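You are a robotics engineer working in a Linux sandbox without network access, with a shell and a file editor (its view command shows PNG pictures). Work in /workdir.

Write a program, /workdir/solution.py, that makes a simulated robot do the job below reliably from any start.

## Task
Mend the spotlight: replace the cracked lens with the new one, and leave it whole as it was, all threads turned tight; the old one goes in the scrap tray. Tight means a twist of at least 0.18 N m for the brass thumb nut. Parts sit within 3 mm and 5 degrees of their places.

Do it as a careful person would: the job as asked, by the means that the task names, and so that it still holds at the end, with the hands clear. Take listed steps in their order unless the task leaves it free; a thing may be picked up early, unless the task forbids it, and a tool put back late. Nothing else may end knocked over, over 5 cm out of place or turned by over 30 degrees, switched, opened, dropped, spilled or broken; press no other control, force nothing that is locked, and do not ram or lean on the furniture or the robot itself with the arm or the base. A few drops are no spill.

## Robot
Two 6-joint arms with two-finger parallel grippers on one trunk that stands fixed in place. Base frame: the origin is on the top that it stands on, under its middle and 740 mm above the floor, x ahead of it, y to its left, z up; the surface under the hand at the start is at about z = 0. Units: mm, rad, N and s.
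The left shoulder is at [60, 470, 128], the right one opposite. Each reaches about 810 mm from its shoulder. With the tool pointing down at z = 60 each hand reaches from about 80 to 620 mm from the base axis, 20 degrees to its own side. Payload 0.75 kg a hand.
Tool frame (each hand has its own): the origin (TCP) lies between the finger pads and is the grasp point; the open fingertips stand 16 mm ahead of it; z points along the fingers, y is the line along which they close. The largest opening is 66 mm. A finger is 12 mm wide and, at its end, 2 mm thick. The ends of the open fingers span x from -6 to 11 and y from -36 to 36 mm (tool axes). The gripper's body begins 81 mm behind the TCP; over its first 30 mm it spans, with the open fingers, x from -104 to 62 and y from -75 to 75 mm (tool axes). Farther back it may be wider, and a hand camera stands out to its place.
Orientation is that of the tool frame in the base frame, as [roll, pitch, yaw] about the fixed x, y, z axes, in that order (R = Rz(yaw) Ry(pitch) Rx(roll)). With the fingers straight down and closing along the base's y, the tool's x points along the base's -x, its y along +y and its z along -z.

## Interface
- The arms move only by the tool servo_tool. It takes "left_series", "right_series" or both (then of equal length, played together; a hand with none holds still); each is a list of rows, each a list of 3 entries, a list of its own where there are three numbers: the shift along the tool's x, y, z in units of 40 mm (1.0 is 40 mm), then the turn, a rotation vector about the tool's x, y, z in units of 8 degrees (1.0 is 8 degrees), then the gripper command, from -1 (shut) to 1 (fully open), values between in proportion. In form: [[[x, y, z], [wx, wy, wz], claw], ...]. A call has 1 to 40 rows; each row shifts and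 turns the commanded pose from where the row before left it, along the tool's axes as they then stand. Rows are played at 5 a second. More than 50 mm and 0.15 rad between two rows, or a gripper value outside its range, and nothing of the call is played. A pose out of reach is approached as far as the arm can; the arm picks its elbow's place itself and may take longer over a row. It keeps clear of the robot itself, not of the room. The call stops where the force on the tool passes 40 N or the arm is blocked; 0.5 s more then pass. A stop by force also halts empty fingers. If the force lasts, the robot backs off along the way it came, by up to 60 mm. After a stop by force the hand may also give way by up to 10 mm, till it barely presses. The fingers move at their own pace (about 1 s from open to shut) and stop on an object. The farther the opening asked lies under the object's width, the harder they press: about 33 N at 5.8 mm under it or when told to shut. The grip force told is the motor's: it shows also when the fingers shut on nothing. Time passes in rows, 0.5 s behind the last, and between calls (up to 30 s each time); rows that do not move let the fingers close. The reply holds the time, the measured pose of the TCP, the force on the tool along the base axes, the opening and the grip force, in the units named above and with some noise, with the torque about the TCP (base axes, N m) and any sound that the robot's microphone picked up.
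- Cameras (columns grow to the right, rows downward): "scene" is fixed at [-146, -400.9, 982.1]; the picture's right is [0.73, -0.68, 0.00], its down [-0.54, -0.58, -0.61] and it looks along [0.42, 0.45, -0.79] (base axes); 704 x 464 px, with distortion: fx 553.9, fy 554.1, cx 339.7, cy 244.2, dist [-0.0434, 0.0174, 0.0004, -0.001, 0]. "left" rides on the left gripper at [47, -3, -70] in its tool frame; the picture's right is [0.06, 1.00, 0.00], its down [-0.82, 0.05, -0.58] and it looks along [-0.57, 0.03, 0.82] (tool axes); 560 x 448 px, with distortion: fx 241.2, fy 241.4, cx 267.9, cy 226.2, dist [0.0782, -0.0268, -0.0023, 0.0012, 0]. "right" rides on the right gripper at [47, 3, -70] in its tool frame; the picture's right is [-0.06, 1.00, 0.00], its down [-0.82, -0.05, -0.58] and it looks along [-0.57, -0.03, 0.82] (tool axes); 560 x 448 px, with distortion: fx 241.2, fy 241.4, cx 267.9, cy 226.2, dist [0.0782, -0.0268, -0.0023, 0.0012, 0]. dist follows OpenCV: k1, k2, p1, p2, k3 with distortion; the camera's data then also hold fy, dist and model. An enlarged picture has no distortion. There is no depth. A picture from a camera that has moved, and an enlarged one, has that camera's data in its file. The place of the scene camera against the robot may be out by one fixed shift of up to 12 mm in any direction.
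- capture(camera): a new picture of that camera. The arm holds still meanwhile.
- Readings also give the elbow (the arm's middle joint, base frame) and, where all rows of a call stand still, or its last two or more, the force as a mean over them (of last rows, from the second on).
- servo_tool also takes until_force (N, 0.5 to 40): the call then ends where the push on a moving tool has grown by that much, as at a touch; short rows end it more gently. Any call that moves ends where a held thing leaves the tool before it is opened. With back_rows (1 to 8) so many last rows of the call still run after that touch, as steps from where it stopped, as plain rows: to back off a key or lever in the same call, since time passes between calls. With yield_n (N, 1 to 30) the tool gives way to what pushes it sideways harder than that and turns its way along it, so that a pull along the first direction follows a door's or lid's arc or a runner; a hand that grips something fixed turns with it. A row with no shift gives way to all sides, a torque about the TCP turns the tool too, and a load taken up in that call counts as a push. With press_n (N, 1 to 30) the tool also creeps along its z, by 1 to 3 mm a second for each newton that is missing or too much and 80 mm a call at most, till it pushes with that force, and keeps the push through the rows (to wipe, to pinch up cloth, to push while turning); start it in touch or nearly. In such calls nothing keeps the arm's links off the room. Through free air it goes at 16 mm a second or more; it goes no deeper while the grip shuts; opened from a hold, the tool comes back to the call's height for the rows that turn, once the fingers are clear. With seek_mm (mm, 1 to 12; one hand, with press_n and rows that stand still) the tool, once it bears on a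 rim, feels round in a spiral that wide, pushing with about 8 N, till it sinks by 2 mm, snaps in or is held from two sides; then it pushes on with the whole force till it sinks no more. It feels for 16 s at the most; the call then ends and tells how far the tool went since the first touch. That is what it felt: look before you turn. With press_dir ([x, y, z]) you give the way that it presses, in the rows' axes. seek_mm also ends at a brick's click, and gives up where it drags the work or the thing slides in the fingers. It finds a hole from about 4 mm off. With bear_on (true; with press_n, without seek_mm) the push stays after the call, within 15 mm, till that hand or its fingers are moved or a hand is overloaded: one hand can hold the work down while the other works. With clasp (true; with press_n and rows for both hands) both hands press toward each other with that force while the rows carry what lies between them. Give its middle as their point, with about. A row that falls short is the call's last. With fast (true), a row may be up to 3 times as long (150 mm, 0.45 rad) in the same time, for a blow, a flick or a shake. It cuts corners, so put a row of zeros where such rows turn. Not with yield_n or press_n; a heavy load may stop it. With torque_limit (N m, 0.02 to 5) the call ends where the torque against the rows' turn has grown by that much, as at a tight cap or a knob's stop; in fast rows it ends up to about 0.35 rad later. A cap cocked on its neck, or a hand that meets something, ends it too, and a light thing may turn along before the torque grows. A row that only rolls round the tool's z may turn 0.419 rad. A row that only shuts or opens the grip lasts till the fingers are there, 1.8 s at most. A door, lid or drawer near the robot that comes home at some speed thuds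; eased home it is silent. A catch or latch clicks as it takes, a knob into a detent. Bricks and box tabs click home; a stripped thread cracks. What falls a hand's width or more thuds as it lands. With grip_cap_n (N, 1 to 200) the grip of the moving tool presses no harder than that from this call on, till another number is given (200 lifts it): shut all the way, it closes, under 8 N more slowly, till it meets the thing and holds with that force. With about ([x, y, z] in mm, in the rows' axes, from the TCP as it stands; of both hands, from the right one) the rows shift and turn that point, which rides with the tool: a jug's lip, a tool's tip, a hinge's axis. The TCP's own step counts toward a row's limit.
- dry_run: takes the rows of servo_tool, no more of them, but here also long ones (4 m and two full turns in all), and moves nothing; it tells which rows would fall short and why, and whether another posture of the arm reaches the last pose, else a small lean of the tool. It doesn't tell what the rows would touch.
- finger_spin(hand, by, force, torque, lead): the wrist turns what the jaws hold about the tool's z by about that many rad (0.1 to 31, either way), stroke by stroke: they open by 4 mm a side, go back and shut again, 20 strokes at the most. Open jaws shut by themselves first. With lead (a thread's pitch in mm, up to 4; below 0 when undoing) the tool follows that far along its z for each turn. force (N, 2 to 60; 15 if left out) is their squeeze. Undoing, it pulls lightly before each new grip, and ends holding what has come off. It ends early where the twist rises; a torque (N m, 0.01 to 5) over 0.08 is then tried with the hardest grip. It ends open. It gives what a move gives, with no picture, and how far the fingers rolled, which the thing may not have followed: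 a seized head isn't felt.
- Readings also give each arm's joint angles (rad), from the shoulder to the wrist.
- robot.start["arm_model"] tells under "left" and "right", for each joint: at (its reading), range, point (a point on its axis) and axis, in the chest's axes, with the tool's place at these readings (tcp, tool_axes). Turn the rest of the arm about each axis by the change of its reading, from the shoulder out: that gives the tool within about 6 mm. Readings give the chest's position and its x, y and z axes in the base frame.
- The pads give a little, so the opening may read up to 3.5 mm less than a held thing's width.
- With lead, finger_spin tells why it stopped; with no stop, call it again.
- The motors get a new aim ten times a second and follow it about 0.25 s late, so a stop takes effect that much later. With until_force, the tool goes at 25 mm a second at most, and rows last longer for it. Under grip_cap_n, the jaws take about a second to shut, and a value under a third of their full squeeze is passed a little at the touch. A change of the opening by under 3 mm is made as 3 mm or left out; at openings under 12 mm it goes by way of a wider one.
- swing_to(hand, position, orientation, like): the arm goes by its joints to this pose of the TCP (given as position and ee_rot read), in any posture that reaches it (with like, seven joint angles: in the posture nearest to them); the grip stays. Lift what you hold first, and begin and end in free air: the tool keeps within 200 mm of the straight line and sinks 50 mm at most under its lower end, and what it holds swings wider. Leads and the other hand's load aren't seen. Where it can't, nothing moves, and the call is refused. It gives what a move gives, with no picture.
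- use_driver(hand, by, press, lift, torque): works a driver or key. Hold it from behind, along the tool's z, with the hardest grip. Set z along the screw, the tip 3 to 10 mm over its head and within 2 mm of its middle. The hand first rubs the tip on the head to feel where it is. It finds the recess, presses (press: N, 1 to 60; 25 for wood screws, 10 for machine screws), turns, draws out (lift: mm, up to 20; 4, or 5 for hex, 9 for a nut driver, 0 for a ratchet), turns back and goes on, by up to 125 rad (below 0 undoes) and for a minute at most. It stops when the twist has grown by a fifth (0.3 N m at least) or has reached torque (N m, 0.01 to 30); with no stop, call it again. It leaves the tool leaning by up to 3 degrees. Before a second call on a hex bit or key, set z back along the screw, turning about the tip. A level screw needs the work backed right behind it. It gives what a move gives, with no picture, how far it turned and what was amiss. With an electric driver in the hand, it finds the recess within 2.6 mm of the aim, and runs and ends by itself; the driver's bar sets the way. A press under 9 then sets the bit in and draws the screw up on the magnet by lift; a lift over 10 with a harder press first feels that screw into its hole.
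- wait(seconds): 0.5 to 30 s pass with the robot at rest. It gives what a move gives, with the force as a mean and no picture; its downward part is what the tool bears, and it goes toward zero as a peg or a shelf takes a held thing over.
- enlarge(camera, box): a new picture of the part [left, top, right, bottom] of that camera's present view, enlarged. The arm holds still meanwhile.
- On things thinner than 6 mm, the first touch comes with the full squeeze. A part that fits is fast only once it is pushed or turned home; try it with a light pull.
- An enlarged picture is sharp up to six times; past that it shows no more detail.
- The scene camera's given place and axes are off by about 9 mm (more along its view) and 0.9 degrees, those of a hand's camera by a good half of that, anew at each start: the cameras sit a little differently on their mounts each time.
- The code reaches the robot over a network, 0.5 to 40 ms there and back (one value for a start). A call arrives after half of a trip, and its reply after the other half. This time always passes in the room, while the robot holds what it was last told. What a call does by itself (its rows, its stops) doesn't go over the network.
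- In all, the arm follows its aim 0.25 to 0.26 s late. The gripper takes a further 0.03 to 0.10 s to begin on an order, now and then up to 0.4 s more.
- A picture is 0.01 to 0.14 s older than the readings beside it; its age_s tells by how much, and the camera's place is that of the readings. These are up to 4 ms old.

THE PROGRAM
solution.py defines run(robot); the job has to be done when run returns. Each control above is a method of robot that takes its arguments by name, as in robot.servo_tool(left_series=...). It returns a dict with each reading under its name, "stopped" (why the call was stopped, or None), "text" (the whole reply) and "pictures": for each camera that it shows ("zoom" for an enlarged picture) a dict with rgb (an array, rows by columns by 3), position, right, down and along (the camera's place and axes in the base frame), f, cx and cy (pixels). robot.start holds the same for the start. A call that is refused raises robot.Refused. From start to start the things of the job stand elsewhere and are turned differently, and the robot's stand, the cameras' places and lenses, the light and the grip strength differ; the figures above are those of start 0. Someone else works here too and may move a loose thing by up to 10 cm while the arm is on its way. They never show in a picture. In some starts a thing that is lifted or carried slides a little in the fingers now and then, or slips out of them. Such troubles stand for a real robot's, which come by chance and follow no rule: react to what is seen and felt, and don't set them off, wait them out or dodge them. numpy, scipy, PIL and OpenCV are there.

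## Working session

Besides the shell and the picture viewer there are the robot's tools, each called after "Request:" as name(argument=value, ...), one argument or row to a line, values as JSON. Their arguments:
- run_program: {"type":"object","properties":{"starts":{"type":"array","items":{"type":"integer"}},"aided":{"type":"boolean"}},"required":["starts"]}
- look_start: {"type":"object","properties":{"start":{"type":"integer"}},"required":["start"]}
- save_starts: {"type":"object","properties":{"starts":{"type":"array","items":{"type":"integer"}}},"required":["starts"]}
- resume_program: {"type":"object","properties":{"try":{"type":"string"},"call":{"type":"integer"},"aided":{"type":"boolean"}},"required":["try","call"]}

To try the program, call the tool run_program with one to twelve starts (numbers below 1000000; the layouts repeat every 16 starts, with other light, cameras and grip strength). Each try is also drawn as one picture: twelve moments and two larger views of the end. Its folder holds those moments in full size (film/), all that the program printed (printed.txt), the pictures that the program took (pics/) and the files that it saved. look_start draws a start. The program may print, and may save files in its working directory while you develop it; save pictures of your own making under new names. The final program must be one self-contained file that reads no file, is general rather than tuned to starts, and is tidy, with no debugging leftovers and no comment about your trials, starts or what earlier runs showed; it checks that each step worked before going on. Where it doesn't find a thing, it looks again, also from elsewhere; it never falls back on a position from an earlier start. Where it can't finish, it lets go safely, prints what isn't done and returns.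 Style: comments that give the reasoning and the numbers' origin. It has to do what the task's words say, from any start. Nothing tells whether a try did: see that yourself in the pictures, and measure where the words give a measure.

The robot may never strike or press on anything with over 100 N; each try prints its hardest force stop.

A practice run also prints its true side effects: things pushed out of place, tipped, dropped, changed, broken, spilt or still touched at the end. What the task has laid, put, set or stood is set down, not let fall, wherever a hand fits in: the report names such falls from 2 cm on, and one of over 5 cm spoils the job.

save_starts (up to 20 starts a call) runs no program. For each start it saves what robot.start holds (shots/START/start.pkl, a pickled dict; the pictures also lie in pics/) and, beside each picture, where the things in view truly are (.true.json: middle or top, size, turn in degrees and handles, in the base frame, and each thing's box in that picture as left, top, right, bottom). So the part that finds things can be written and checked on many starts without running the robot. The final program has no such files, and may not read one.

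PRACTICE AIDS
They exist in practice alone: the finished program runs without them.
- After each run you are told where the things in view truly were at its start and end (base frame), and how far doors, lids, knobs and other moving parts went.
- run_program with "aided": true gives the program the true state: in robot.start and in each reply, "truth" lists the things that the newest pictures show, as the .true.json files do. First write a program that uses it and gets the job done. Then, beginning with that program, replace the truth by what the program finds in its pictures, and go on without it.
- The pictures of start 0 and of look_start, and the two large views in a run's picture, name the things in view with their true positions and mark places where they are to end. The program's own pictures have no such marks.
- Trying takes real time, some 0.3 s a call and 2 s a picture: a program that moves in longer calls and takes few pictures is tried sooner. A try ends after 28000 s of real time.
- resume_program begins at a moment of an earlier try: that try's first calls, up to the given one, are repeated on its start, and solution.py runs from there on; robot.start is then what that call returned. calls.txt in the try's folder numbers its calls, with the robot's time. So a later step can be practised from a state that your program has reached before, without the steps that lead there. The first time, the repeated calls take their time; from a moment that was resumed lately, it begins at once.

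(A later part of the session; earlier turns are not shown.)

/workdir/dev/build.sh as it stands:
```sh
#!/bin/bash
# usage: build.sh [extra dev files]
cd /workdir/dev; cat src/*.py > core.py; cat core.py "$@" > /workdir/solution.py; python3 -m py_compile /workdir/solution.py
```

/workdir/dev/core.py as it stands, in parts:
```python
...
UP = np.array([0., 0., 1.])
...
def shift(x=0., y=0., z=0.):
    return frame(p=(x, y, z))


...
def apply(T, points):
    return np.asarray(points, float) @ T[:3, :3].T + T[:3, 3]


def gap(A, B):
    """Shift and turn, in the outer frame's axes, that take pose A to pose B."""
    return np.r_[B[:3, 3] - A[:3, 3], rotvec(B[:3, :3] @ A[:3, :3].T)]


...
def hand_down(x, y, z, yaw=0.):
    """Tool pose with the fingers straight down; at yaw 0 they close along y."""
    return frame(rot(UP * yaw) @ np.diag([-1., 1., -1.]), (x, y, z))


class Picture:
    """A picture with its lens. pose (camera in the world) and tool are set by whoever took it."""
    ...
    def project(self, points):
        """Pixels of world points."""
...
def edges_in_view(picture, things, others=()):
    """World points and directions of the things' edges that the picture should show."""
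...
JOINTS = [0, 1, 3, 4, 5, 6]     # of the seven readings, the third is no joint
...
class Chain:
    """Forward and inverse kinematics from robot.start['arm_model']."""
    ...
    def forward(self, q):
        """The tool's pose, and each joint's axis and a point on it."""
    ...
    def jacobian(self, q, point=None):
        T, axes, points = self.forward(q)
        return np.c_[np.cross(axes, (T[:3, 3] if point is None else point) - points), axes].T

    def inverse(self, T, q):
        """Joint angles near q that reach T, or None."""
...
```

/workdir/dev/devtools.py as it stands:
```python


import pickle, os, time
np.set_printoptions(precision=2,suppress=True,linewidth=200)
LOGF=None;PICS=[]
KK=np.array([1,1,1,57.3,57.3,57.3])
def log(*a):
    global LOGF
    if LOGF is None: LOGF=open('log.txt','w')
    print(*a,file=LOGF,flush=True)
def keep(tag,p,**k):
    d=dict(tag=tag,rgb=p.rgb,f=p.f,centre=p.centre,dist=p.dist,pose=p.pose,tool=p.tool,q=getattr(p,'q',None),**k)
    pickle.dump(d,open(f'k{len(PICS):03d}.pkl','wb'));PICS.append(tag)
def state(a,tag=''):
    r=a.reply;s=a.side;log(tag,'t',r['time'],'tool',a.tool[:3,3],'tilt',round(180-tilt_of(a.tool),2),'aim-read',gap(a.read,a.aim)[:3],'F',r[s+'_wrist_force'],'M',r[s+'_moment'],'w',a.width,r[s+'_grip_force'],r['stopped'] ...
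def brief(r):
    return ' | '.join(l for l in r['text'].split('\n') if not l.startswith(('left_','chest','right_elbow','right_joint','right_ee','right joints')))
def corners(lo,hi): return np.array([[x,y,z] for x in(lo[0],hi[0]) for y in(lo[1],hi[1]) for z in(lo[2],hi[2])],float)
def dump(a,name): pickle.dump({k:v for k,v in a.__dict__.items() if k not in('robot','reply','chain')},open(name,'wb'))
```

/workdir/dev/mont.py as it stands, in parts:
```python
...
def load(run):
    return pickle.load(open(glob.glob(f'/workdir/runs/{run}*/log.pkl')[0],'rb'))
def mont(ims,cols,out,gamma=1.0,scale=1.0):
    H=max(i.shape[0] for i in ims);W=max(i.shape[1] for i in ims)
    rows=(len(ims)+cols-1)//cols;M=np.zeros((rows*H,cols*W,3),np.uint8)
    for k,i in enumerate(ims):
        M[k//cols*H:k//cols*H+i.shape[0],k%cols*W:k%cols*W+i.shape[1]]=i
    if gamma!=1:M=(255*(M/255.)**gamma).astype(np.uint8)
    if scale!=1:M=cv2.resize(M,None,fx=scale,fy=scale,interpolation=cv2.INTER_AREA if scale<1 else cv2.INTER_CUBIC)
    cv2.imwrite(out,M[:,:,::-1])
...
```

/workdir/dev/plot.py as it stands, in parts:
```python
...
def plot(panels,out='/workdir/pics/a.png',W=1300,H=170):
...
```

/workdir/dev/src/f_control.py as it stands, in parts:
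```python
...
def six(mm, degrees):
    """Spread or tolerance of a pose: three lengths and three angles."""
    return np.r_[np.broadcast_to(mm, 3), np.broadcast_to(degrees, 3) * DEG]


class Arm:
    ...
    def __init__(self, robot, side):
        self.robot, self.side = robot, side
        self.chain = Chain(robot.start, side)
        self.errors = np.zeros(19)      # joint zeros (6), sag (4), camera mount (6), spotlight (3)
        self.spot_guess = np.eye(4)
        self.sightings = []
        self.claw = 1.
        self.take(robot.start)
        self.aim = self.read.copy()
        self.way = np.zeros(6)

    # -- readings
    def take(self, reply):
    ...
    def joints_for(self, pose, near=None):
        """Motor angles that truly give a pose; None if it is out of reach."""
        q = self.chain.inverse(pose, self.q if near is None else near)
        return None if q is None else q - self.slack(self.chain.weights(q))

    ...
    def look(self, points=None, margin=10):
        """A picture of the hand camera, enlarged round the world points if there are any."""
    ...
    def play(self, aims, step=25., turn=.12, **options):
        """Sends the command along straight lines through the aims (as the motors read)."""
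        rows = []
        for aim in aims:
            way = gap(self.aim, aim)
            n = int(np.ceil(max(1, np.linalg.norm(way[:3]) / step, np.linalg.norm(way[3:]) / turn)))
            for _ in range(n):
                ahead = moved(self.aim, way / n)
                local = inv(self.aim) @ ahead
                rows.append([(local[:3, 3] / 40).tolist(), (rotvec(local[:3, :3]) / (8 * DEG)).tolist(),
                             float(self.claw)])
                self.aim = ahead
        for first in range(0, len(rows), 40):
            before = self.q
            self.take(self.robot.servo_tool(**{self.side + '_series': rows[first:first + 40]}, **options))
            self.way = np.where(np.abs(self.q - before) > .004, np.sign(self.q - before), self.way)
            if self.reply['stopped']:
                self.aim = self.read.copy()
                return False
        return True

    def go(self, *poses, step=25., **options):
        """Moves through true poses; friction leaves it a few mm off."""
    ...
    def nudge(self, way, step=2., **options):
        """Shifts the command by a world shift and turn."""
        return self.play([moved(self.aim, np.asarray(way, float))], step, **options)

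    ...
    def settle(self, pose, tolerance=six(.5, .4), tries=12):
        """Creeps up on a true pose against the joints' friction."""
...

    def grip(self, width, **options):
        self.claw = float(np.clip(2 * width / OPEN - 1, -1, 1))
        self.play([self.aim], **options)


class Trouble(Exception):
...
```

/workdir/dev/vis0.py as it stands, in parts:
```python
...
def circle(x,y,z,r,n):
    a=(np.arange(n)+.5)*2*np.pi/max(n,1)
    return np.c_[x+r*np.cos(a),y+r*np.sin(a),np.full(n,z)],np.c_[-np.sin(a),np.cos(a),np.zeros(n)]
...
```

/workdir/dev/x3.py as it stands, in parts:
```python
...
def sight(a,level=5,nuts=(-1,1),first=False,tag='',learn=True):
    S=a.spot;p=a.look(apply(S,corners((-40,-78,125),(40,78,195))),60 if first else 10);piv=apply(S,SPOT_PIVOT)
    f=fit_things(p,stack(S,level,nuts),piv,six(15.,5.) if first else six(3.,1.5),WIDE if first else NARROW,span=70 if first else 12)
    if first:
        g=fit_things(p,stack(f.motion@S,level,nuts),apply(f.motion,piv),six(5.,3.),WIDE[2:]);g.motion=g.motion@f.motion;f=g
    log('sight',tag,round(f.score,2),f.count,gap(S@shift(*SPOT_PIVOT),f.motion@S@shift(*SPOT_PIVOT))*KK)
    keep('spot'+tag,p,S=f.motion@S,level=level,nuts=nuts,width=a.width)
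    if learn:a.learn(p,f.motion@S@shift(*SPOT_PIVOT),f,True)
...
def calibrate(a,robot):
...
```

```bash
cd /workdir; ls runs/010_start1; head -20 runs/010_start1/calls.txt | cut -c1-250; cat dev/x6.py; cat dev/mont.py dev/plot.py; cat dev/vis0.py | head -90
```

```text
D.pkl
calls.txt
film
film.png
pics
printed.txt
solution.py
1 2.4 s servo_tool
2 3.1 s servo_tool
3 3.8 s servo_tool
4 4.5 s servo_tool
5 5.2 s servo_tool
6 6.0 s servo_tool
7 6.7 s servo_tool
8 7.4 s servo_tool
9 8.1 s servo_tool
10 8.8 s servo_tool
11 9.6 s servo_tool
12 10.3 s servo_tool
13 11.0 s servo_tool
14 11.7 s servo_tool
15 12.5 s servo_tool
16 13.2 s servo_tool
17 13.9 s servo_tool
18 14.6 s servo_tool
19 15.3 s servo_tool
20 16.1 s servo_tool
def run(robot):
    a=Arm(robot,'right');D=[]
    def rec(t): D.append((t,a.reply['time'],gap(G,a.read)*KK,gap(G,a.aim)*KK,np.linalg.solve(a.chain.jacobian(a.q),gap(G,a.read))*1e3))
    G=hand_down(290,-140,225,1.0);a.go(G);rec('go')
    for i in range(20): a.play([G]);rec('zero')
    for i in range(5): a.take(robot.wait(seconds=5));rec('wait')
    for i in range(10): a.play([shift(z=15)@G,G],5);rec('updown')
    for i in range(10): a.play([shift(z=15)@G],5);a.play([G],1.5);rec('slow')
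    for ax in range(3):
        for s in [1]*24+[-1]*48+[1]*24: a.nudge(np.eye(6)[ax]*.25*s);rec('step')
    pickle.dump(D,open('D.pkl','wb'))
import sys,pickle,cv2,numpy as np,glob
def load(run):
    return pickle.load(open(glob.glob(f'/workdir/runs/{run}*/log.pkl')[0],'rb'))
def mont(ims,cols,out,gamma=1.0,scale=1.0):
    H=max(i.shape[0] for i in ims);W=max(i.shape[1] for i in ims)
    rows=(len(ims)+cols-1)//cols;M=np.zeros((rows*H,cols*W,3),np.uint8)
    for k,i in enumerate(ims):
        M[k//cols*H:k//cols*H+i.shape[0],k%cols*W:k%cols*W+i.shape[1]]=i
    if gamma!=1:M=(255*(M/255.)**gamma).astype(np.uint8)
    if scale!=1:M=cv2.resize(M,None,fx=scale,fy=scale,interpolation=cv2.INTER_AREA if scale<1 else cv2.INTER_CUBIC)
    cv2.imwrite(out,M[:,:,::-1])
if __name__=='__main__':
    L=load(sys.argv[1]);cols=int(sys.argv[2]);g=float(sys.argv[3]);ims=[]
    for a in sys.argv[4:]:
        k='z' if a[-1]=='z' else 'p';ims.append(L[int(a.rstrip('z'))][k]['rgb'])
    mont(ims,cols,'/workdir/pics/a.png',g)
import cv2,numpy as np
def plot(panels,out='/workdir/pics/a.png',W=1300,H=170):
    ims=[]
    for series in panels:
        im=np.full((H,W,3),255,np.uint8);lo=min(np.min(s) for s in series);hi=max(np.max(s) for s in series);n=max(len(s) for s in series)
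        for k,s in enumerate(series):
            P=np.c_[np.arange(len(s))*(W-60)/n+50,H-8-(np.asarray(s)-lo)/(hi-lo+1e-9)*(H-16)].astype(np.int32)
            c=[(150,150,150),(200,0,0),(0,0,220),(0,150,0)][k%4]
            if k==0:cv2.polylines(im,[P],False,c)
            else:
                for p in P:cv2.circle(im,tuple(map(int,p)),1,c,-1)
        cv2.putText(im,f'{hi:.2f}',(0,12),0,.4,(0,0,0));cv2.putText(im,f'{lo:.2f}',(0,H-4),0,.4,(0,0,0));im[-1]=0;ims.append(im)
    cv2.imwrite(out,np.vstack(ims))
import numpy as np, cv2
from scipy.spatial.transform import Rotation as Rot
def rot(v): return Rot.from_rotvec(v).as_matrix()
def frame(R=np.eye(3),p=(0,0,0)):
    T=np.eye(4);T[:3,:3]=R;T[:3,3]=p;return T
def inv(T): return frame(T[:3,:3].T,-T[:3,:3].T@T[:3,3])
def app(T,P): return P@T[:3,:3].T+T[:3,3]
def camframe(p):
    U,_,V=np.linalg.svd(np.c_[p['right'],p['down'],p['along']]);return frame(U@V,p['position'])
def pix(p,X):
    z=np.maximum(X[...,2],1e-3);x=X[...,0]/z;y=X[...,1]/z
    if 'dist' in p:
        k1,k2,p1,p2,k3=p['dist'];r2=np.minimum(x*x+y*y,2.5);g=1+k1*r2+k2*r2*r2+k3*r2**3
        x,y=x*g+2*p1*x*y+p2*(r2+2*x*x),y*g+p1*(r2+2*y*y)+2*p2*x*y
    return np.stack([p['f']*x+p['cx'],p.get('fy',p['f'])*y+p['cy']],-1)
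def ray(p,u):
    K=np.array([[p['f'],0,p['cx']],[0,p.get('fy',p['f']),p['cy']],[0,0,1]])
    n=cv2.undistortPoints(np.asarray(u,float).reshape(-1,1,2),K,np.asarray(p.get('dist',np.zeros(5)),float)).reshape(-1,2)
    return np.c_[n,np.ones(len(n))]
class Box:
    def __init__(s,lo,hi,T=np.eye(4),holes=(),n=None,mute=False):
        s.lo=np.minimum(lo,hi).astype(float);s.hi=np.maximum(lo,hi).astype(float);s.T=T;s.holes=holes;s.n=n;s.mute=mute
    def edges(s,eye):
        P=[];D=[]
        for a in range(3):
            b,c=(a+1)%3,(a+2)%3;n=s.n[a]
            if n==0: continue
            for vb in(s.lo[b],s.hi[b]):
                for vc in(s.lo[c],s.hi[c]):
                    q=np.zeros((n,3));q[:,a]=s.lo[a]+(np.arange(n)+.5)/n*(s.hi[a]-s.lo[a]);q[:,b]=vb;q[:,c]=vc
                    d=np.zeros((n,3));d[:,a]=1;P.append(q);D.append(d)
        for x,y,r,n in s.holes:
            for z in (s.lo[2],s.hi[2]):
                q,d=circle(x,y,z,r,n);P.append(q);D.append(d)
        return app(s.T,np.vstack(P)),np.vstack(D)@s.T[:3,:3].T
    def hides(s,eye,P):
        Ti=inv(s.T);e=app(Ti,eye);d=app(Ti,P)-e;d[np.abs(d)<1e-9]=1e-9
        a=(s.lo+.03-e)/d;b=(s.hi-.03-e)/d;t0=np.minimum(a,b).max(1);t1=np.minimum(np.maximum(a,b).min(1),1)
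        h=(t0<t1)&(t1>0)
        for x,y,r,_ in s.holes:
            i=lambda t:np.hypot(e[0]+t*d[:,0]-x,e[1]+t*d[:,1]-y)<r+.06
            h&=~(i(t0)&i(t1))
        return h
def circle(x,y,z,r,n):
    a=(np.arange(n)+.5)*2*np.pi/max(n,1)
    return np.c_[x+r*np.cos(a),y+r*np.sin(a),np.full(n,z)],np.c_[-np.sin(a),np.cos(a),np.zeros(n)]
class Cyl:
    def __init__(s,x,y,z0,z1,r,ri=0,T=np.eye(4),n=(24,4,12),mute=False):
        s.T=T@frame(p=(x,y,0));s.z0,s.z1,s.r,s.ri,s.n,s.mute=z0,z1,r,ri,n,mute
    def edges(s,eye):
        e=app(inv(s.T),eye);P=[];D=[]
        for z in(s.z0,s.z1):
            for r,n in((s.r,s.n[0]),(s.ri,s.n[2] if s.ri else 0)):
                q,d=circle(0,0,z,r,n);P.append(q);D.append(d)
        a=np.arctan2(e[1],e[0]);b=np.arccos(min(1,s.r/np.hypot(e[0],e[1])));n=s.n[1]
        for t in(a-b,a+b):
            P.append(np.c_[np.full(n,s.r*np.cos(t)),np.full(n,s.r*np.sin(t)),s.z0+(np.arange(n)+.5)/max(n,1)*(s.z1-s.z0)]);D.append(np.tile([0,0,1. if b>.3 else 0],(n,1)))
        return app(s.T,np.vstack(P)),np.vstack(D)@s.T[:3,:3].T
    def hides(s,eye,P):
        Ti=inv(s.T);e=app(Ti,eye);d=app(Ti,P)-e;d[np.abs(d)<1e-9]=1e-9
        A=d[:,0]**2+d[:,1]**2;B=d[:,:2]@e[:2];q=B*B-A*(e[:2]@e[:2]-(s.r-.03)**2);w=np.sqrt(np.maximum(q,0))
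        a=(s.z0+.03-e[2])/d[:,2];b=(s.z1-.03-e[2])/d[:,2]
        t0=np.maximum((-B-w)/A,np.minimum(a,b));t1=np.minimum(np.minimum((-B+w)/A,np.maximum(a,b)),1)
        i=lambda t:np.hypot(e[0]+t*d[:,0],e[1]+t*d[:,1])<s.ri+.06
        return (q>0)&(t0<t1)&(t1>0)&~(i(t0)&i(t1))
def prep(p,sig=0.7):
    im=p['rgb'].astype(np.float32)
    return cv2.GaussianBlur(im,(0,0),sig)
def profile(im,u,t,R,along=2):
    n=np.c_[-t[:,1],t[:,0]];k=np.arange(-R-1,R+1.01,.5);acc=0
    for a in range(-along,along+1):
        m=(u+a*t)[:,None,:]+k[None,:,None]*n[:,None,:]
        acc=acc+cv2.remap(im,m[...,0].astype(np.float32),m[...,1].astype(np.float32),cv2.INTER_LINEAR,borderMode=cv2.BORDER_REPLICATE)
    acc=acc/(2*along+1)
    return k[1:-1],np.linalg.norm(acc[:,2:]-acc[:,:-2],axis=2),n,5/np.sqrt(acc[:,1:-1].mean(2)+4)
def peaks(k,g,gain,lo=0.8):
    a,b,c=g[:,:-2],g[:,1:-1],g[:,2:];st=b*gain[:,1:-1];m=(b>a)&(b>=c)&(st>lo)
    pos=k[1:-1]+.25*(a-c)/np.minimum(a-2*b+c,-1e-6)
    return pos,np.where(m,st,0)
```

View /workdir/start0/pics/000_scene.png

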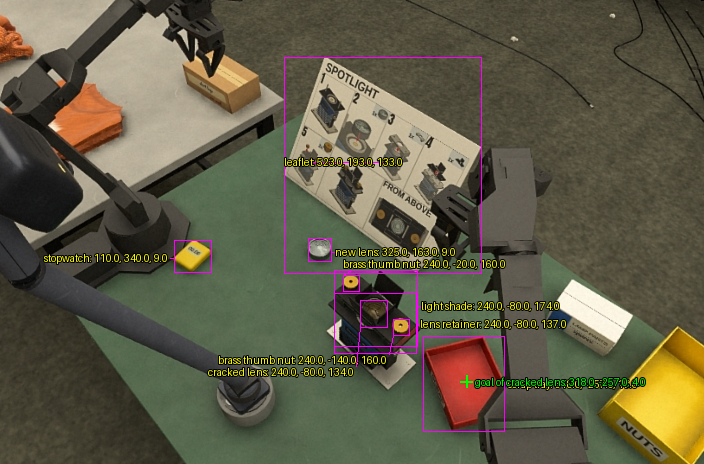

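```bash
cd /workdir/dev; cat >> devtools.py <<'EOF'
class Rec:
    """Counts calls, so that a try can be resumed from a checkpoint."""
    def __init__(s,robot,base=None):
        s.robot=robot;s.n=0;s.start=robot.start;s.Refused=robot.Refused;s.now=robot.start
        if base: s.start=pickle.load(open(base+'/start.pkl','rb'))
        pickle.dump(dict(s.start),open('start.pkl','wb'))
    def __getattr__(s,name):
        def f(**k):
            s.n+=1;t=time.time();r=getattr(s.robot,name)(**k)
            if name in('finger_spin','use_driver') or r.get('stopped') or any(o in k for o in('seek_mm','press_n','torque_limit')): log('  #',s.n,name,{a:b for a,b in k.items() if 'series' not in a},brief(r))
            return r
        return f
def checkpoint(a,name,**k):
    log('CHECKPOINT',name,'call',a.robot.n,'t',a.reply['time'])
    pickle.dump(dict(n=a.robot.n,arm={k:v for k,v in a.__dict__.items() if k not in('robot','reply','chain')},**k),open(name+'.ck','wb'))
def restore(robot,base,name):
    base='/workdir/runs/'+base;R=Rec(robot,base);a=Arm(R,'right');d=pickle.load(open(f'{base}/{name}.ck','rb'))
    a.__dict__.update(d['arm']);a.take(R.now);R.n=d['n'];return R,a,d
def truth(r,word):
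    return [(t['name'],{k:v for k,v in t.items() if k not in('name','box')}) for t in (r.get('truth') or []) if word in t.get('name','')]
EOF
python3 - <<'EOF'
import re
s=open('/workdir/dev/src/f_control.py').read()
i=s.index('    KICK =');j=s.index('    def grip')
s=s[:i]+'''    def settle(self, pose, tolerance=six((.4, .4, 1.5), (.5, .5, .3)), tries=6, lift=14.):
        """Comes down on a true pose, again and again, aiming off by what it missed the last time."""
        q = self.joints_for(pose)
        if q is None:
            raise Trouble('a pose is out of reach')
        rise = np.linalg.solve(self.chain.jacobian(q), np.r_[UP * lift, 0, 0, 0])
        rise = np.where(np.abs(rise) < .014, np.copysign(.014, rise), rise)
        for count in range(tries):
            aim = self.chain.forward(q + self.lag)[0]
            self.play([self.chain.forward(q + self.lag + rise)[0], aim], (20., 3.))
            error = gap(self.tool, pose)
            log('   settle', count, error * KK, 'lag', self.lag * 1e3)
            if (np.abs(error) < tolerance).all():
                return True
            self.lag = self.lag + (q - self.q) * (1 if count == 0 else .6)
        return False

'''+s[j:]
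s=s.replace("        self.way = np.zeros(6)\n","        self.lag = np.zeros(6)\n")
s=s.replace("            before = self.q\n","").replace("            self.way = np.where(np.abs(self.q - before) > .004, np.sign(self.q - before), self.way)\n","")
s=s.replace("""        for aim in aims:
            way = gap(self.aim, aim)
""","""        for aim, step in zip(aims, np.broadcast_to(step, len(aims))):
            way = gap(self.aim, aim)
""")
open('/workdir/dev/src/f_control.py','w').write(s)
EOF
cat > x4.py <<'EOF'
def run(robot):
    robot=Rec(robot);a=Arm(robot,'right');calibrate(a,robot);checkpoint(a,'cal')
    S=a.spot;n=apply(S,(0,-60,168));Y=np.pi/2
    a.go(hand_down(n[0],n[1],230,Y));a.grip(36)
    log(a.settle(hand_down(n[0],n[1],196,Y)));state(a,'hover');sight(a,tag='hover')
    n=apply(a.spot,(0,-60,168))
    log(a.settle(hand_down(n[0],n[1],190,Y)));state(a,'hover')
    G=hand_down(n[0],n[1],175,Y);a.nudge([0,0,gap(a.tool,G)[2],0,0,0],3);state(a,'low');log(gap(a.tool,G)*KK,a.q)
    keep('low',a.look(),S=a.spot,width=a.width);checkpoint(a,'low')
    for k in range(6):
        r=robot.finger_spin(hand='right',by=-6.3,lead=-1.0);a.take(r);state(a,'spin');log(a.q)
        keep('spun',a.look(),S=a.spot,width=a.width);r=robot.capture(camera='scene');log(r.get('truth'))
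        if a.width<27: break
EOF
./build.sh devtools.py x3.py x4.py
```

```text
(no output)
```

Request:
run_program(
  starts=[1],
  aided=true,
)

```text
start 1: the program ran to its end; ended at 117 s after 38 calls; force stops 0; side effects: none; picture: runs/011_start1/film.png
truly, at the start (base frame, mm): new lens middle [295.0, 115.0, 9.0], turned -91.0 degrees; lens retainer middle [290.0, -80.0, 137.0], turned -90.0 degrees; light shade middle [290.0, -80.0, 174.0], turned -90.0 degrees; brass thumb nut middle [290.0, -20.0, 160.0], turned -90.0 degrees; brass thumb nut middle [290.0, -140.0, 160.0], turned -90.0 degrees; cracked lens middle [290.0, -80.0, 134.0], turned -90.0 degrees; scrap tray top [466.0, -253.0, 4.0], turned -115.0 degrees; stopwatch middle [160.0, 340.0, 9.0], turned -78.0 degrees; scrap tray middle [466.0, -253.0, 15.0], turned -115.0 degrees
truly, at the end (base frame, mm): new lens middle [295.0, 115.0, 9.0], turned -91.0 degrees; lens retainer middle [290.0, -80.0, 137.0], turned -90.0 degrees; light shade middle [290.0, -80.0, 174.0], turned -90.0 degrees; brass thumb nut middle [290.0, -20.0, 160.0], turned -90.0 degrees; brass thumb nut middle [290.0, -140.0, 161.0], turned -3.0 degrees; cracked lens middle [290.0, -80.0, 134.0], turned -90.0 degrees; scrap tray top [466.0, -253.0, 4.0], turned -115.0 degrees; scrap tray middle [466.0, -253.0, 15.0], turned -115.0 degrees; leaflet middle [550.0, 99.0, 133.0], turned -79.0 degrees; stopwatch middle [160.0, 340.0, 9.0], turned -78.0 degrees; small carton middle [640.0, -340.0, 30.0], turned -84.0 degrees
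```

```bash
cd /workdir; cut -c1-900 runs/011_start1/log.txt
```

```text
fingers 0.96 117 [-3.62  3.98 -0.69 -0.32 -0.61 -0.48]
sight  0.78 731 [ 4.04 -6.8  -3.1  -2.1  -0.59 -4.16]
sight  0.77 659 [ 2.23  0.46  0.2  -0.46 -0.56  0.07]
sight  0.72 573 [-0.28 -0.26  0.71  0.38  0.81  0.14]
sight  0.67 679 [ 0.5  -0.59 -0.08  0.35 -0.31 -0.11]
sight  0.68 703 [ 0.68 -0.28 -0.54 -0.22 -0.07  0.02]
[-0.   -0.47  0.14  1.52 -1.05 -4.02] [-0.04  0.34  0.16  0.06] [ 3.1  -3.67  0.35  0.04  0.37  0.32] [-0.84  2.22  0.01]
CHECKPOINT cal call 18 t 24.6
   settle 0 [ 0.92 -3.03 -0.65 -0.14 -0.01 -0.61] lag [0. 0. 0. 0. 0. 0.]
   settle 1 [ 0.2  -0.64 -1.43 -0.14  0.04 -0.04] lag [-5.33 -5.28  9.29 -1.58 -2.08  5.38]
   settle 2 [ 0.2   0.06 -0.22 -0.13  0.14  0.2 ] lag [-5.87 -4.99 11.78 -2.09 -3.47  5.26]
True
hover t 35.9 tool [ 289.32 -137.83  196.22] tilt 0.19 aim-read [ 1.16 -3.4  -1.69] F [1.6, 1.8, 2.5] M [-0.02, 0.15, 0.12] w 36.0 0.1 None
sight hover 0.67 511 [-0.01 -0.36  0.21 -0.16 -0.17 -0.07]
   settle 0 [-0.61  0.71 -0.27 -0.19 -0.05  0.14] lag [-5.87 -4.99 11.78 -2.09 -3.47  5.26]
   settle 1 [ 1.42  0.32  1.76  0.1  -0.01 -0.25] lag [-2.37 -2.59  9.44 -4.63 -1.27  6.45]
   settle 2 [-2.1   0.91 -1.14  0.22  0.09  0.24] lag [-4.11 -1.35  4.23 -4.09  1.8   7.32]
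   settle 3 [ 0.32 -0.58  0.45  0.1   0.05 -0.26] lag [-1.82 -3.    8.72 -1.95 -2.42  6.91]
   settle 4 [ 0.81 -0.49  1.63 -0.03 -0.17 -0.02] lag [-3.22 -4.07  9.25 -0.89 -2.47  8.17]
   settle 5 [-0.89 -1.48 -0.49 -0.29  0.14 -0.15] lag [-3.8  -4.79  6.94 -2.55 -0.26  7.97]
False
hover t 50.5 tool [ 290.5  -136.05  190.49] tilt 0.32 aim-read [-0.26 -4.14 -0.56] F [-0.6, 1.8, 3.3] M [-0.05, 0.09, 0.09] w 36.0 0.0 None
low t 52.2 tool [ 290.77 -138.1   176.07] tilt 0.22 aim-read [-0.46 -2.04 -1.65] F [0.0, 0.7, 2.2] M [-0.03, 0.13, 0.04] w 36.0 0.0 None
[-1.17  0.57 -1.07 -0.17  0.13  0.15] [ 0.96  0.17  1.54 -0.03  1.45 -0.53]
CHECKPOINT low call 34 t 53.2
  # 35 finger_spin {'hand': 'right', 'by': -6.3, 'lead': -1.0} time: 116.3 | right_position: [292.5, -144.0, 192.9] | right_wrist_force: [-1.6, -1.3, -1.2] | right_mean force: [-1.29, -1.04, -1.15] | right_moment: [0.06, -0.14, -0.05] | right_width: 0.0 | right_grip_force: 2.2 | fingers rolled: -1.658 | strokes: 3 | stopped: the grip shut on nothing
spin t 116.3 tool [ 289.57 -138.78  194.99] tilt 0.68 aim-read [  0.64  -1.44 -20.65] F [-1.6, -1.3, -1.2] M [0.06, -0.14, -0.05] w 0.0 2.2 the grip shut on nothing
[ 0.97  0.16  1.48 -0.03  1.53 -2.83]
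[{'name': 'new lens', 'centre': [295.0, 115.0, 9.0], 'size': [52.0, 52.0, 18.0], 'yaw': -91.0, 'tilt': 0, 'foot_top_z': [0.0, 18.0]}, {'name': 'lens retainer', 'centre': [290.0, -80.0, 137.0], 'size': [146.0, 56.0, 23.0], 'yaw': -90.0, 'tilt': 0, 'foot_top_z': [125.0, 148.0]}, {'name': 'light shade', 'centre': [290.0, -80.0, 174.0], 'size': [146.0, 77.0, 53.0], 'yaw': -90.0, 'tilt': 0, 'foot_top_z': [148.0, 201.0]}, {'name': 'brass thumb nut', 'centre': [290.0, -20.0, 160.0], 'size': [26.0, 26.0, 17.0], 'yaw': -90.0, 'tilt': 0, 'foot_top_z': [152.0, 169.0]}, {'name': 'brass thumb nut', 'centre': [290.0, -140.0, 161.0], 'size': [26.0, 26.0, 17.0], 'yaw': -3.0, 'tilt': 0, 'foot_top_z': [152.0, 169.0]}, {'name': 'cracked lens', 'centre': [290.0, -80.0, 134.0], 'size': [52.0, 52.0, 18.0], 'yaw': -90.0, 'tilt': 0, 'foot_top_z': [125.0, 143.0]}, {'name': 'scrap tray', 'top': [466.0, -253.0, 4.
```

View /workdir/runs/011_start1/film.png

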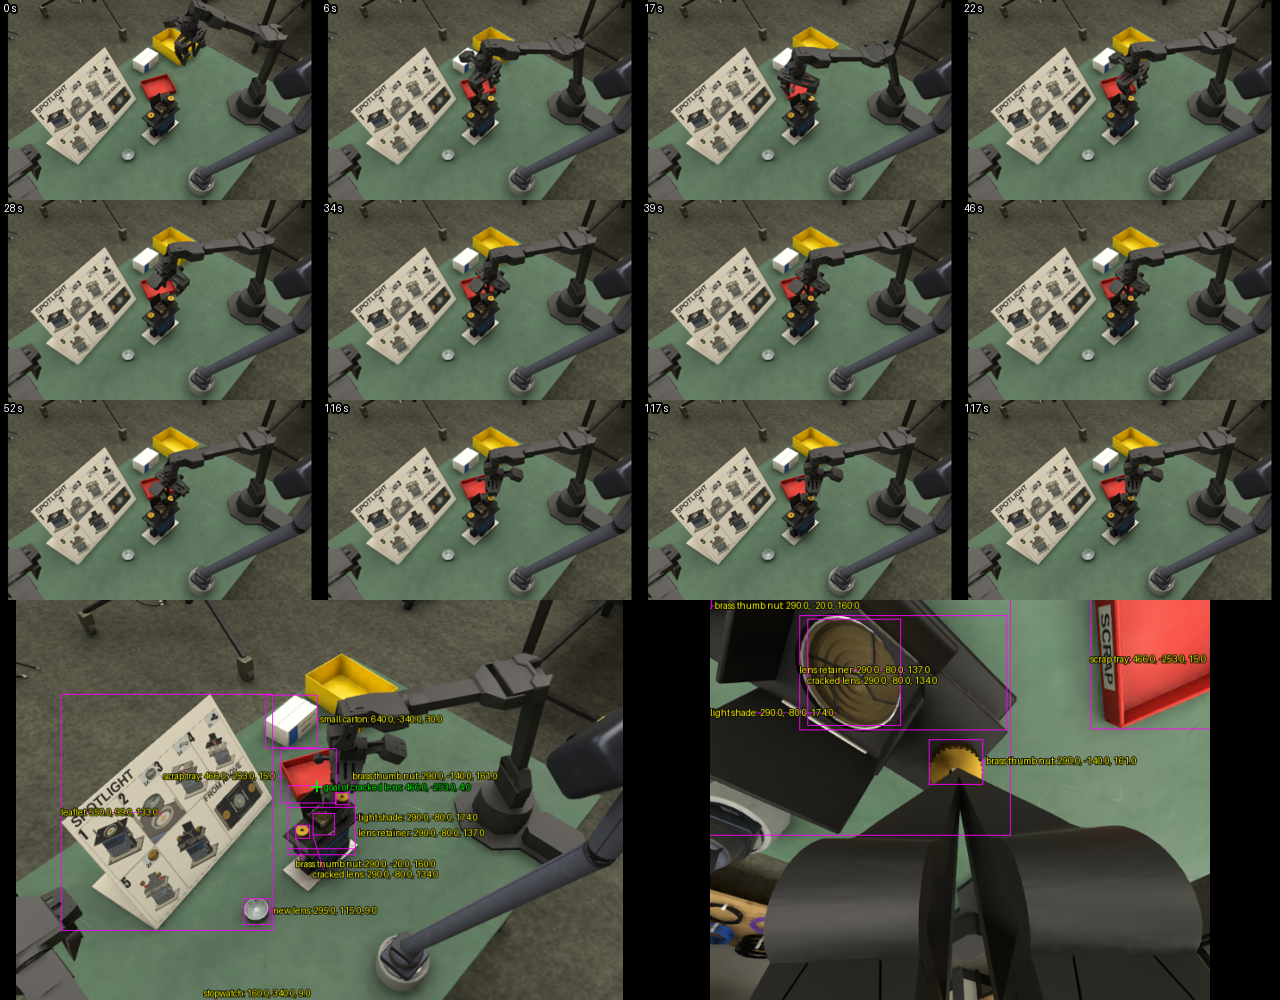

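```bash
cd /workdir/dev; cat > kview.py <<'EOF'
import sys,pickle,glob,numpy as np,cv2
from mont import mont
import core
from core import *
def kload(run):
    return [pickle.load(open(f,'rb')) for f in sorted(glob.glob(f'/workdir/runs/{run}*/k[0-9]*.pkl'))]
def pic(d):
    p=Picture(dict(rgb=d['rgb'],f=d['f'][0],fy=d['f'][1],cx=d['centre'][0],cy=d['centre'][1],dist=d['dist'],right=d['pose'][:3,0],down=d['pose'][:3,1],along=d['pose'][:3,2],position=d['pose'][:3,3]))
    p.tool=d['tool'];p.q=d['q'];return p
def overlay(p,things,gamma=.6,up=2,others=()):
    im=cv2.resize((255*(p.rgb/255.)**gamma).astype(np.uint8),None,fx=up,fy=up,interpolation=cv2.INTER_CUBIC)
    for u in p.project(edges_in_view(p,things,others)[:,:3]): cv2.circle(im,tuple(np.round((u+.5)*up-.5).astype(int)),1,(255,0,0),-1)
    return im
if __name__=='__main__':
    K=kload(sys.argv[1])
    if len(sys.argv)==2: print([(i,k['tag']) for i,k in enumerate(K)]);sys.exit()
    mont([cv2.putText(K[int(i)]['rgb'].copy(),f"{i} {K[int(i)]['tag']}",(5,15),0,.5,(255,255,0)) for i in sys.argv[4:]],int(sys.argv[2]),'/workdir/pics/a.png',float(sys.argv[3]))
EOF
python3 kview.py 011; python3 kview.py 011 2 .7 6 7 8
```

```text
[(0, 'fingers'), (1, 'spot'), (2, 'spot'), (3, 'spot'), (4, 'spot'), (5, 'spot'), (6, 'spothover'), (7, 'low'), (8, 'spun')]
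```

View /workdir/pics/a.png

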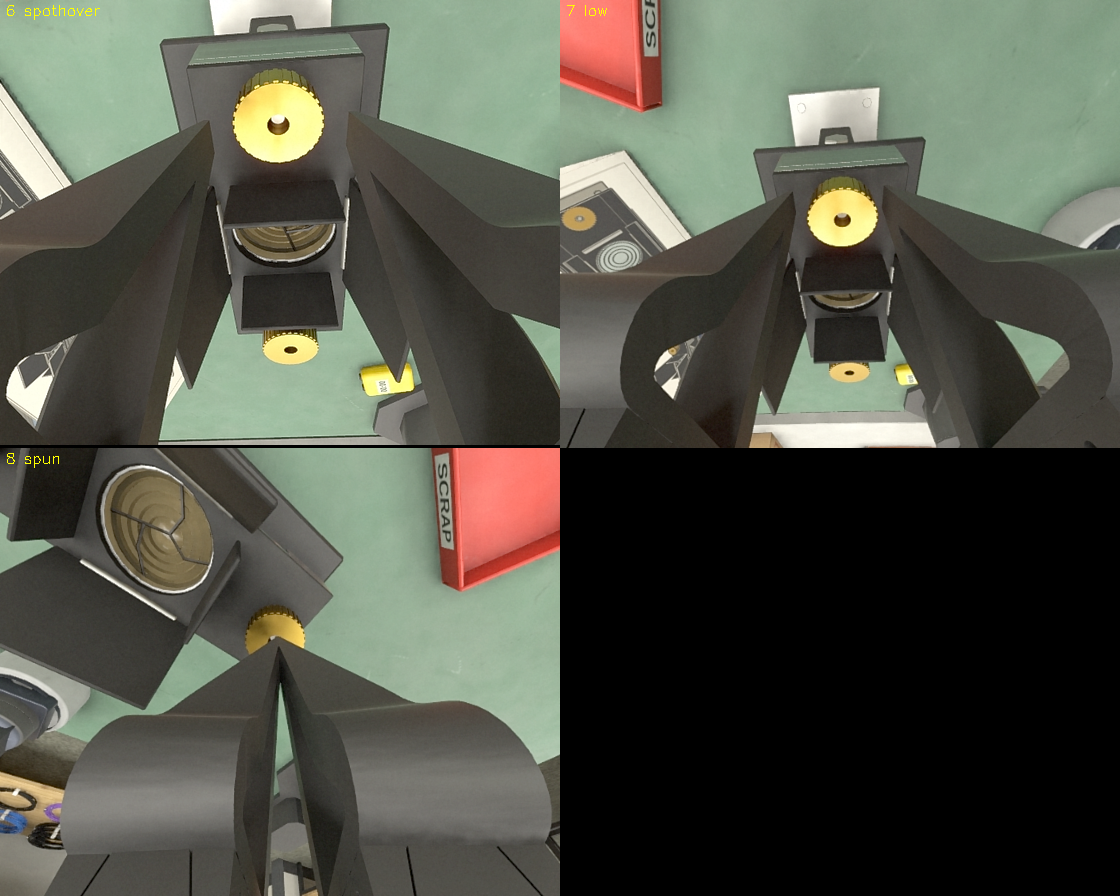

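```bash
cd /workdir/dev; cat > t9.py <<'EOF'
import pickle,numpy as np
from core import *
from plot import plot
D=pickle.load(open('/workdir/runs/010_start1/D.pkl','rb'))
st=pickle.load(open('/workdir/shots/1/start.pkl','rb'));c=Chain(st,'right')
q0=np.array(st['right_joint angles'])[JOINTS];G=hand_down(290,-140,225,1.0);q=c.inverse(G,q0);J=c.jacobian(q);KK=np.array([1,1,1,57.3,57.3,57.3])
np.set_printoptions(precision=2,suppress=True,linewidth=200);print(q);print(J[:3]/1000)
D=[d for d in D if d[0]=='step']
A=np.array([np.linalg.solve(J,d[3]/KK)*1e3 for d in D]);R=np.array([d[4] for d in D])
plot([[A[:,j],R[:,j]] for j in (0,1,2,4)],H=250)
EOF
python3 t9.py
```

```text
[ 0.96  0.15  1.4   0.    1.6  -0.04]
[[-0.33  0.06 -0.11 -0.16 -0.11  0.  ]
 [ 0.23  0.08 -0.16  0.11 -0.16 -0.  ]
 [ 0.   -0.4  -0.3  -0.    0.    0.  ]]
```

View /workdir/pics/a.png

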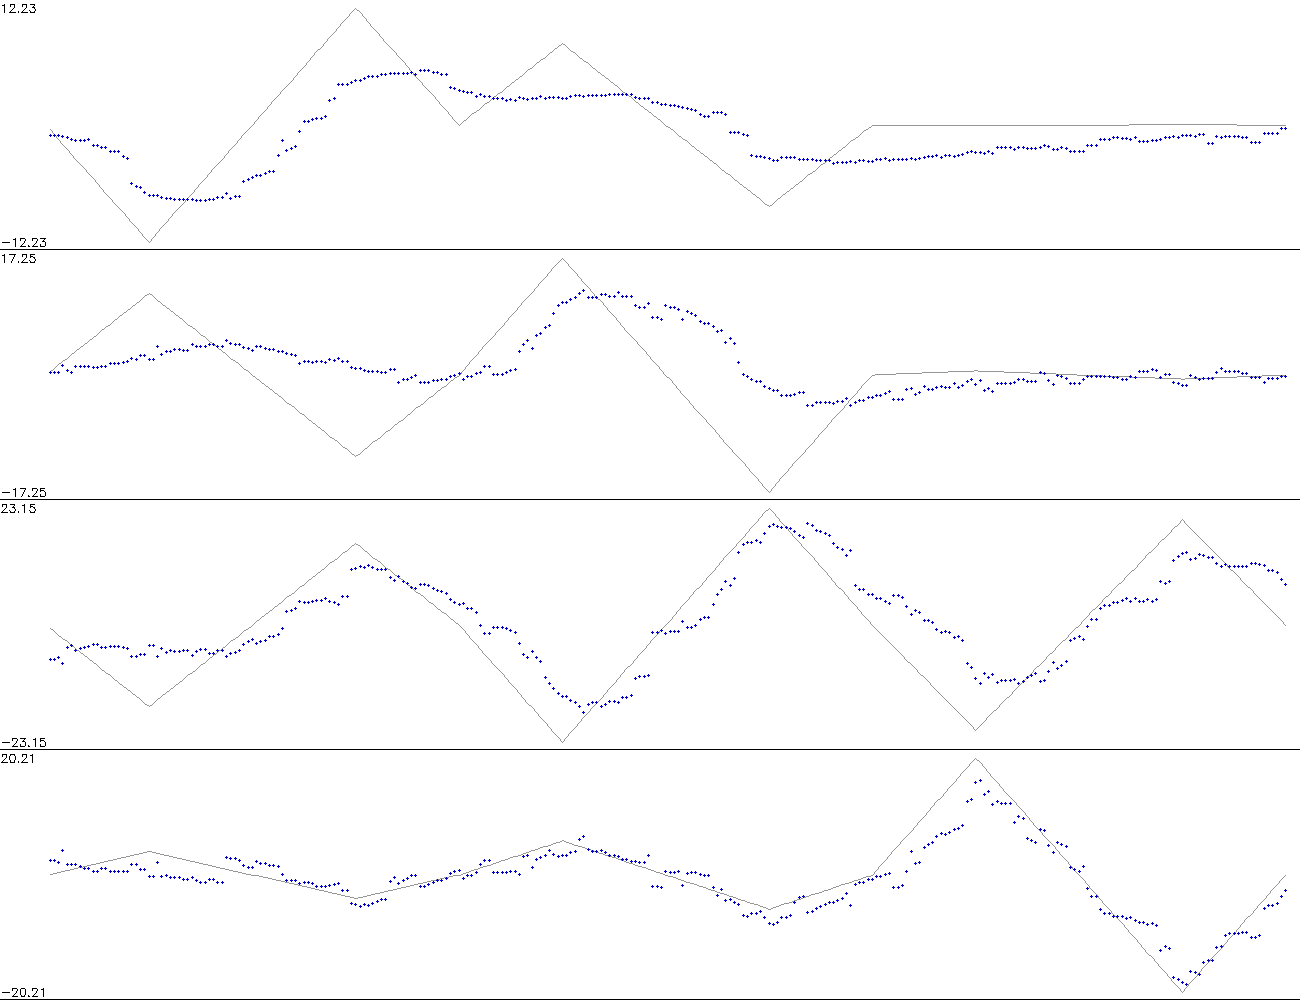

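```bash
cd /workdir/dev; cat > x6.py <<'EOF'
def run(robot):
    a=Arm(robot,'right');D=[]
    def rec(t): D.append((t,a.reply['time'],a.q.copy(),a.chain.inverse(a.aim,a.q),time.time(),gap(a.read,a.aim)*KK))
    for G in (hand_down(290,-140,195,1.57),hand_down(290,-20,200,0),hand_down(330,-260,30,0)):
        if G[1,3]<-200: a.go(hand_down(290,-140,250),hand_down(330,-260,250))
        else: a.go(shift(z=40)@G)
        a.go(shift(z=30)@G,G if G[1,3]<-200 else shift(z=30)@G);rec('go')
        for i in range(6): a.take(robot.wait(seconds=10));rec('wait')
        for s in (1,-1):
            q=a.q+s*np.array([3,4,4,2,2,2])*1e-3;a.play([a.chain.forward(q)[0]]);rec('set')
            for i in range(3): a.take(robot.wait(seconds=10));rec('wait')
    pickle.dump(D,open('D.pkl','wb'))
    for d in D: log(d[0],d[1],round(d[4]-D[0][4],1),(d[3]-d[2])*1e3,d[5])
EOF
./build.sh devtools.py x6.py
```

```text
(no output)
```

Request:
run_program(
  starts=[1],
)

```text
start 1: the program ran to its end; ended at 397 s after 48 calls; force stops 0; side effects: none; picture: runs/012_start1/film.png
truly, at the start (base frame, mm): new lens middle [295.0, 115.0, 9.0], turned -91.0 degrees; lens retainer middle [290.0, -80.0, 137.0], turned -90.0 degrees; light shade middle [290.0, -80.0, 174.0], turned -90.0 degrees; brass thumb nut middle [290.0, -20.0, 160.0], turned -90.0 degrees; brass thumb nut middle [290.0, -140.0, 160.0], turned -90.0 degrees; cracked lens middle [290.0, -80.0, 134.0], turned -90.0 degrees; scrap tray top [466.0, -253.0, 4.0], turned -115.0 degrees; stopwatch middle [160.0, 340.0, 9.0], turned -78.0 degrees; scrap tray middle [466.0, -253.0, 15.0], turned -115.0 degrees
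truly, at the end (base frame, mm): new lens middle [295.0, 115.0, 9.0], turned -91.0 degrees; lens retainer middle [290.0, -80.0, 137.0], turned -90.0 degrees; light shade middle [290.0, -80.0, 174.0], turned -90.0 degrees; brass thumb nut middle [290.0, -20.0, 160.0], turned -90.0 degrees; brass thumb nut middle [290.0, -140.0, 160.0], turned -90.0 degrees; cracked lens middle [290.0, -80.0, 134.0], turned -90.0 degrees; scrap tray top [466.0, -253.0, 4.0], turned -115.0 degrees; scrap tray middle [466.0, -253.0, 15.0], turned -115.0 degrees; small carton middle [640.0, -340.0, 30.0], turned -84.0 degrees; stopwatch middle [160.0, 340.0, 9.0], turned -78.0 degrees; parts bin middle [600.0, -540.0, 38.0], turned -93.0 degrees; leaflet middle [550.0, 99.0, 133.0], turned -79.0 degrees
```

```bash
cd /workdir; cat runs/012_start1/log.txt
```

```text
go 4.3 0.0 [  3.82  -0.04  14.07   2.96 -11.99  -5.46] [-1.9   1.   -4.2   0.    0.21  0.54]
wait 14.8 12.3 [  2.37  -0.95  10.27   2.45 -10.07  -3.94] [-1.2   0.8  -2.7   0.11  0.09  0.37]
wait 25.3 24.3 [  2.21  -2.41   9.23   1.94 -10.34  -2.1 ] [-1.    0.8  -1.8   0.23 -0.02  0.25]
wait 35.9 36.3 [  0.96  -3.7    9.96   3.07 -11.43  -3.3 ] [-0.8   0.6  -1.5   0.34 -0.02  0.25]
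wait 46.4 49.6 [  0.68  -4.26  10.38   3.08 -11.29  -2.59] [-0.8   0.4  -1.4   0.34 -0.02  0.2 ]
wait 56.9 62.7 [  0.33  -4.33  10.14   3.07 -10.98  -2.94] [-0.7   0.3  -1.3   0.34 -0.02  0.2 ]
wait 67.4 75.9 [-0.08 -3.9   8.89  2.51 -9.34 -1.38] [-0.5   0.1  -1.1   0.29 -0.02  0.08]
set 68.1 77.2 [ 3.7   3.31  4.21  2.56 -5.65  2.73] [-1.26  1.68 -2.6  -0.01  0.18  0.06]
wait 78.6 90.1 [ 1.19  0.65  7.77  3.67 -8.21  0.27] [-0.86  0.88 -2.6   0.11  0.18  0.06]
wait 89.2 103.2 [ 0.42 -0.29  8.71  3.65 -8.21 -0.49] [-0.76  0.48 -2.5   0.11  0.18  0.06]
wait 99.7 116.7 [-0.08 -1.87  9.16  4.78 -8.73 -0.94] [-0.86  0.38 -2.    0.22  0.18  0.06]
set 100.4 118.0 [-2.18 -3.55 -3.96 -0.01 -3.55 -0.09] [ 1.35  0.4   2.6   0.52 -0.36 -0.12]
wait 110.9 130.9 [-1.97 -3.95  1.26  1.3  -5.03 -0.76] [ 0.65  0.    1.2   0.41 -0.19 -0.06]
wait 121.4 142.7 [-0.33 -4.36  3.85  0.2  -5.55  0.83] [ 0.05 -0.1   0.6   0.29 -0.19 -0.06]
wait 131.9 155.7 [-0.81 -3.93  4.27  1.99 -5.16  0.46] [-0.15 -0.1   0.3   0.29 -0.06 -0.07]
go 136.2 161.7 [  0.64 -33.12  42.32   5.67 -23.97   5.98] [-2.7  -2.21  4.7   0.89 -0.11 -0.21]
wait 146.7 172.7 [  0.03 -30.89  37.99   4.74 -22.32   6.08] [-2.1  -2.11  4.8   0.89 -0.17 -0.26]
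wait 157.2 186.3 [ -1.19 -28.54  36.22   4.72 -22.92   4.86] [-1.3  -1.91  4.1   0.89 -0.17 -0.26]
wait 167.7 198.9 [ -2.14 -24.98  30.95   4.67 -18.97   3.88] [-0.8  -2.01  3.8   0.78 -0.11 -0.26]
wait 178.3 211.9 [ -2.93 -24.77  31.27   4.66 -19.51   3.09] [-0.4  -2.11  3.6   0.78 -0.11 -0.26]
wait 188.8 225.3 [ -3.36 -25.45  33.53   4.65 -21.09   2.65] [-0.2  -2.21  3.3   0.78 -0.11 -0.26]
wait 199.3 240.4 [ -3.88 -23.31  30.43   5.1  -18.78   2.26] [-0.   -2.21  3.1   0.72 -0.06 -0.26]
set 200.0 242.0 [  1.35  -7.88  15.57   3.14 -12.88   2.82] [-1.1   0.65 -0.46  0.34  0.01 -0.03]
wait 210.5 254.4 [  0.14  -8.65  16.64   4.02 -10.5    1.84] [-1.   -0.15 -0.36  0.23  0.13 -0.03]
wait 221.0 266.9 [ -1.35 -12.57  22.58   4.95 -14.3    0.66] [-0.6  -0.65 -0.06  0.34  0.13 -0.03]
wait 231.6 278.3 [ -1.96 -15.35  27.22   4.93 -16.17   0.06] [-0.5  -1.15  0.04  0.34  0.13 -0.03]
set 232.3 279.9 [-3.33 -8.4  13.45  0.82 -9.22 -1.41] [ 1.2  -1.07  0.45  0.23 -0.07 -0.09]
wait 242.8 292.1 [ -3.34 -15.4   26.03   4.67 -17.44  -0.1 ] [ 0.4  -1.07  0.45  0.46  0.05 -0.09]
wait 253.3 304.8 [ -3.51 -16.04  26.12   4.66 -16.9   -0.28] [ 0.4  -1.27  0.75  0.46  0.05 -0.09]
wait 263.8 319.5 [ -3.51 -16.48  25.17   4.66 -15.5   -0.3 ] [ 0.3  -1.47  1.25  0.46  0.05 -0.09]
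go 269.3 327.3 [ -2.19  -1.99  20.11  -6.22 -10.49   3.18] [-3.2  -4.7  -4.1  -0.49  0.17 -0.09]
wait 279.8 338.1 [-1.78 -6.58 17.56 -6.57 -6.95  3.82] [-2.7  -4.2  -1.9  -0.38 -0.   -0.09]
wait 290.3 351.4 [-1.86 -7.48 15.1  -7.14 -5.79  6.09] [-2.   -3.8  -1.   -0.32 -0.12 -0.21]
wait 300.8 362.8 [-1.76 -7.77 13.41 -7.15 -3.81  6.21] [-1.8  -3.6  -0.5  -0.32 -0.12 -0.21]
wait 311.3 375.2 [-0.64 -9.52 14.3  -8.66 -4.57  8.22] [-1.9  -3.5  -0.1  -0.32 -0.23 -0.21]
wait 321.9 388.1 [ -1.74 -10.58  14.56  -6.69  -4.96   5.95] [-1.8  -3.5   0.2  -0.21 -0.23 -0.21]
wait 332.4 400.0 [ -1.92 -10.58  14.14  -6.7   -4.53   5.78] [-1.7  -3.5   0.3  -0.21 -0.23 -0.21]
set 333.1 401.3 [ 2.47  0.73  3.67  1.13 -0.2   4.01] [-1.78 -0.08 -1.11 -0.11  0.22 -0.13]
wait 343.6 413.7 [ 1.13 -1.41  7.22  0.37 -2.4   3.13] [-1.98 -0.98 -1.21 -0.11  0.16 -0.13]
wait 354.1 425.1 [-0.64 -4.23  9.68  0.79 -3.56  3.1 ] [-1.98 -1.68 -0.81 -0.04  0.11 -0.24]
wait 364.6 437.9 [-1.54 -5.31 10.44  0.79 -3.22  2.21] [-1.98 -2.08 -0.61 -0.04  0.11 -0.24]
set 365.3 438.8 [-3.16 -2.42  1.32 -1.55 -1.58 -3.47] [ 0.87 -1.03  0.53  0.04 -0.17  0.07]
wait 375.9 451.5 [-2.77 -5.08  6.93 -1.75 -3.11 -4.98] [-0.43 -1.93  0.13 -0.02 -0.11  0.19]
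wait 386.4 464.8 [-2.56 -6.43  9.35 -1.74 -4.18 -4.78] [-0.93 -2.23  0.03 -0.02 -0.11  0.19]
wait 396.9 478.2 [-1.14 -6.62  9.19 -3.74 -2.64 -1.14] [-1.23 -2.23  0.13 -0.13 -0.11  0.13]
```

```bash
cd /workdir/dev; cat > x6.py <<'EOF'
def run(robot):
    t=time.time();log(t%10000)
    robot.wait(seconds=20);log(time.time()-t)
    a=Arm(robot,'right');a.nudge([0,0,-20,0,0,0],.5);log(time.time()-t)
    for i in range(5): robot.capture(camera='right')
    log(time.time()-t)
    for i in range(5): robot.enlarge(camera='right',box=[100,100,300,300])
    log(time.time()-t)
    print(round(t%10000),round(time.time()%10000))
EOF
./build.sh devtools.py x6.py
```

```text
(no output)
```

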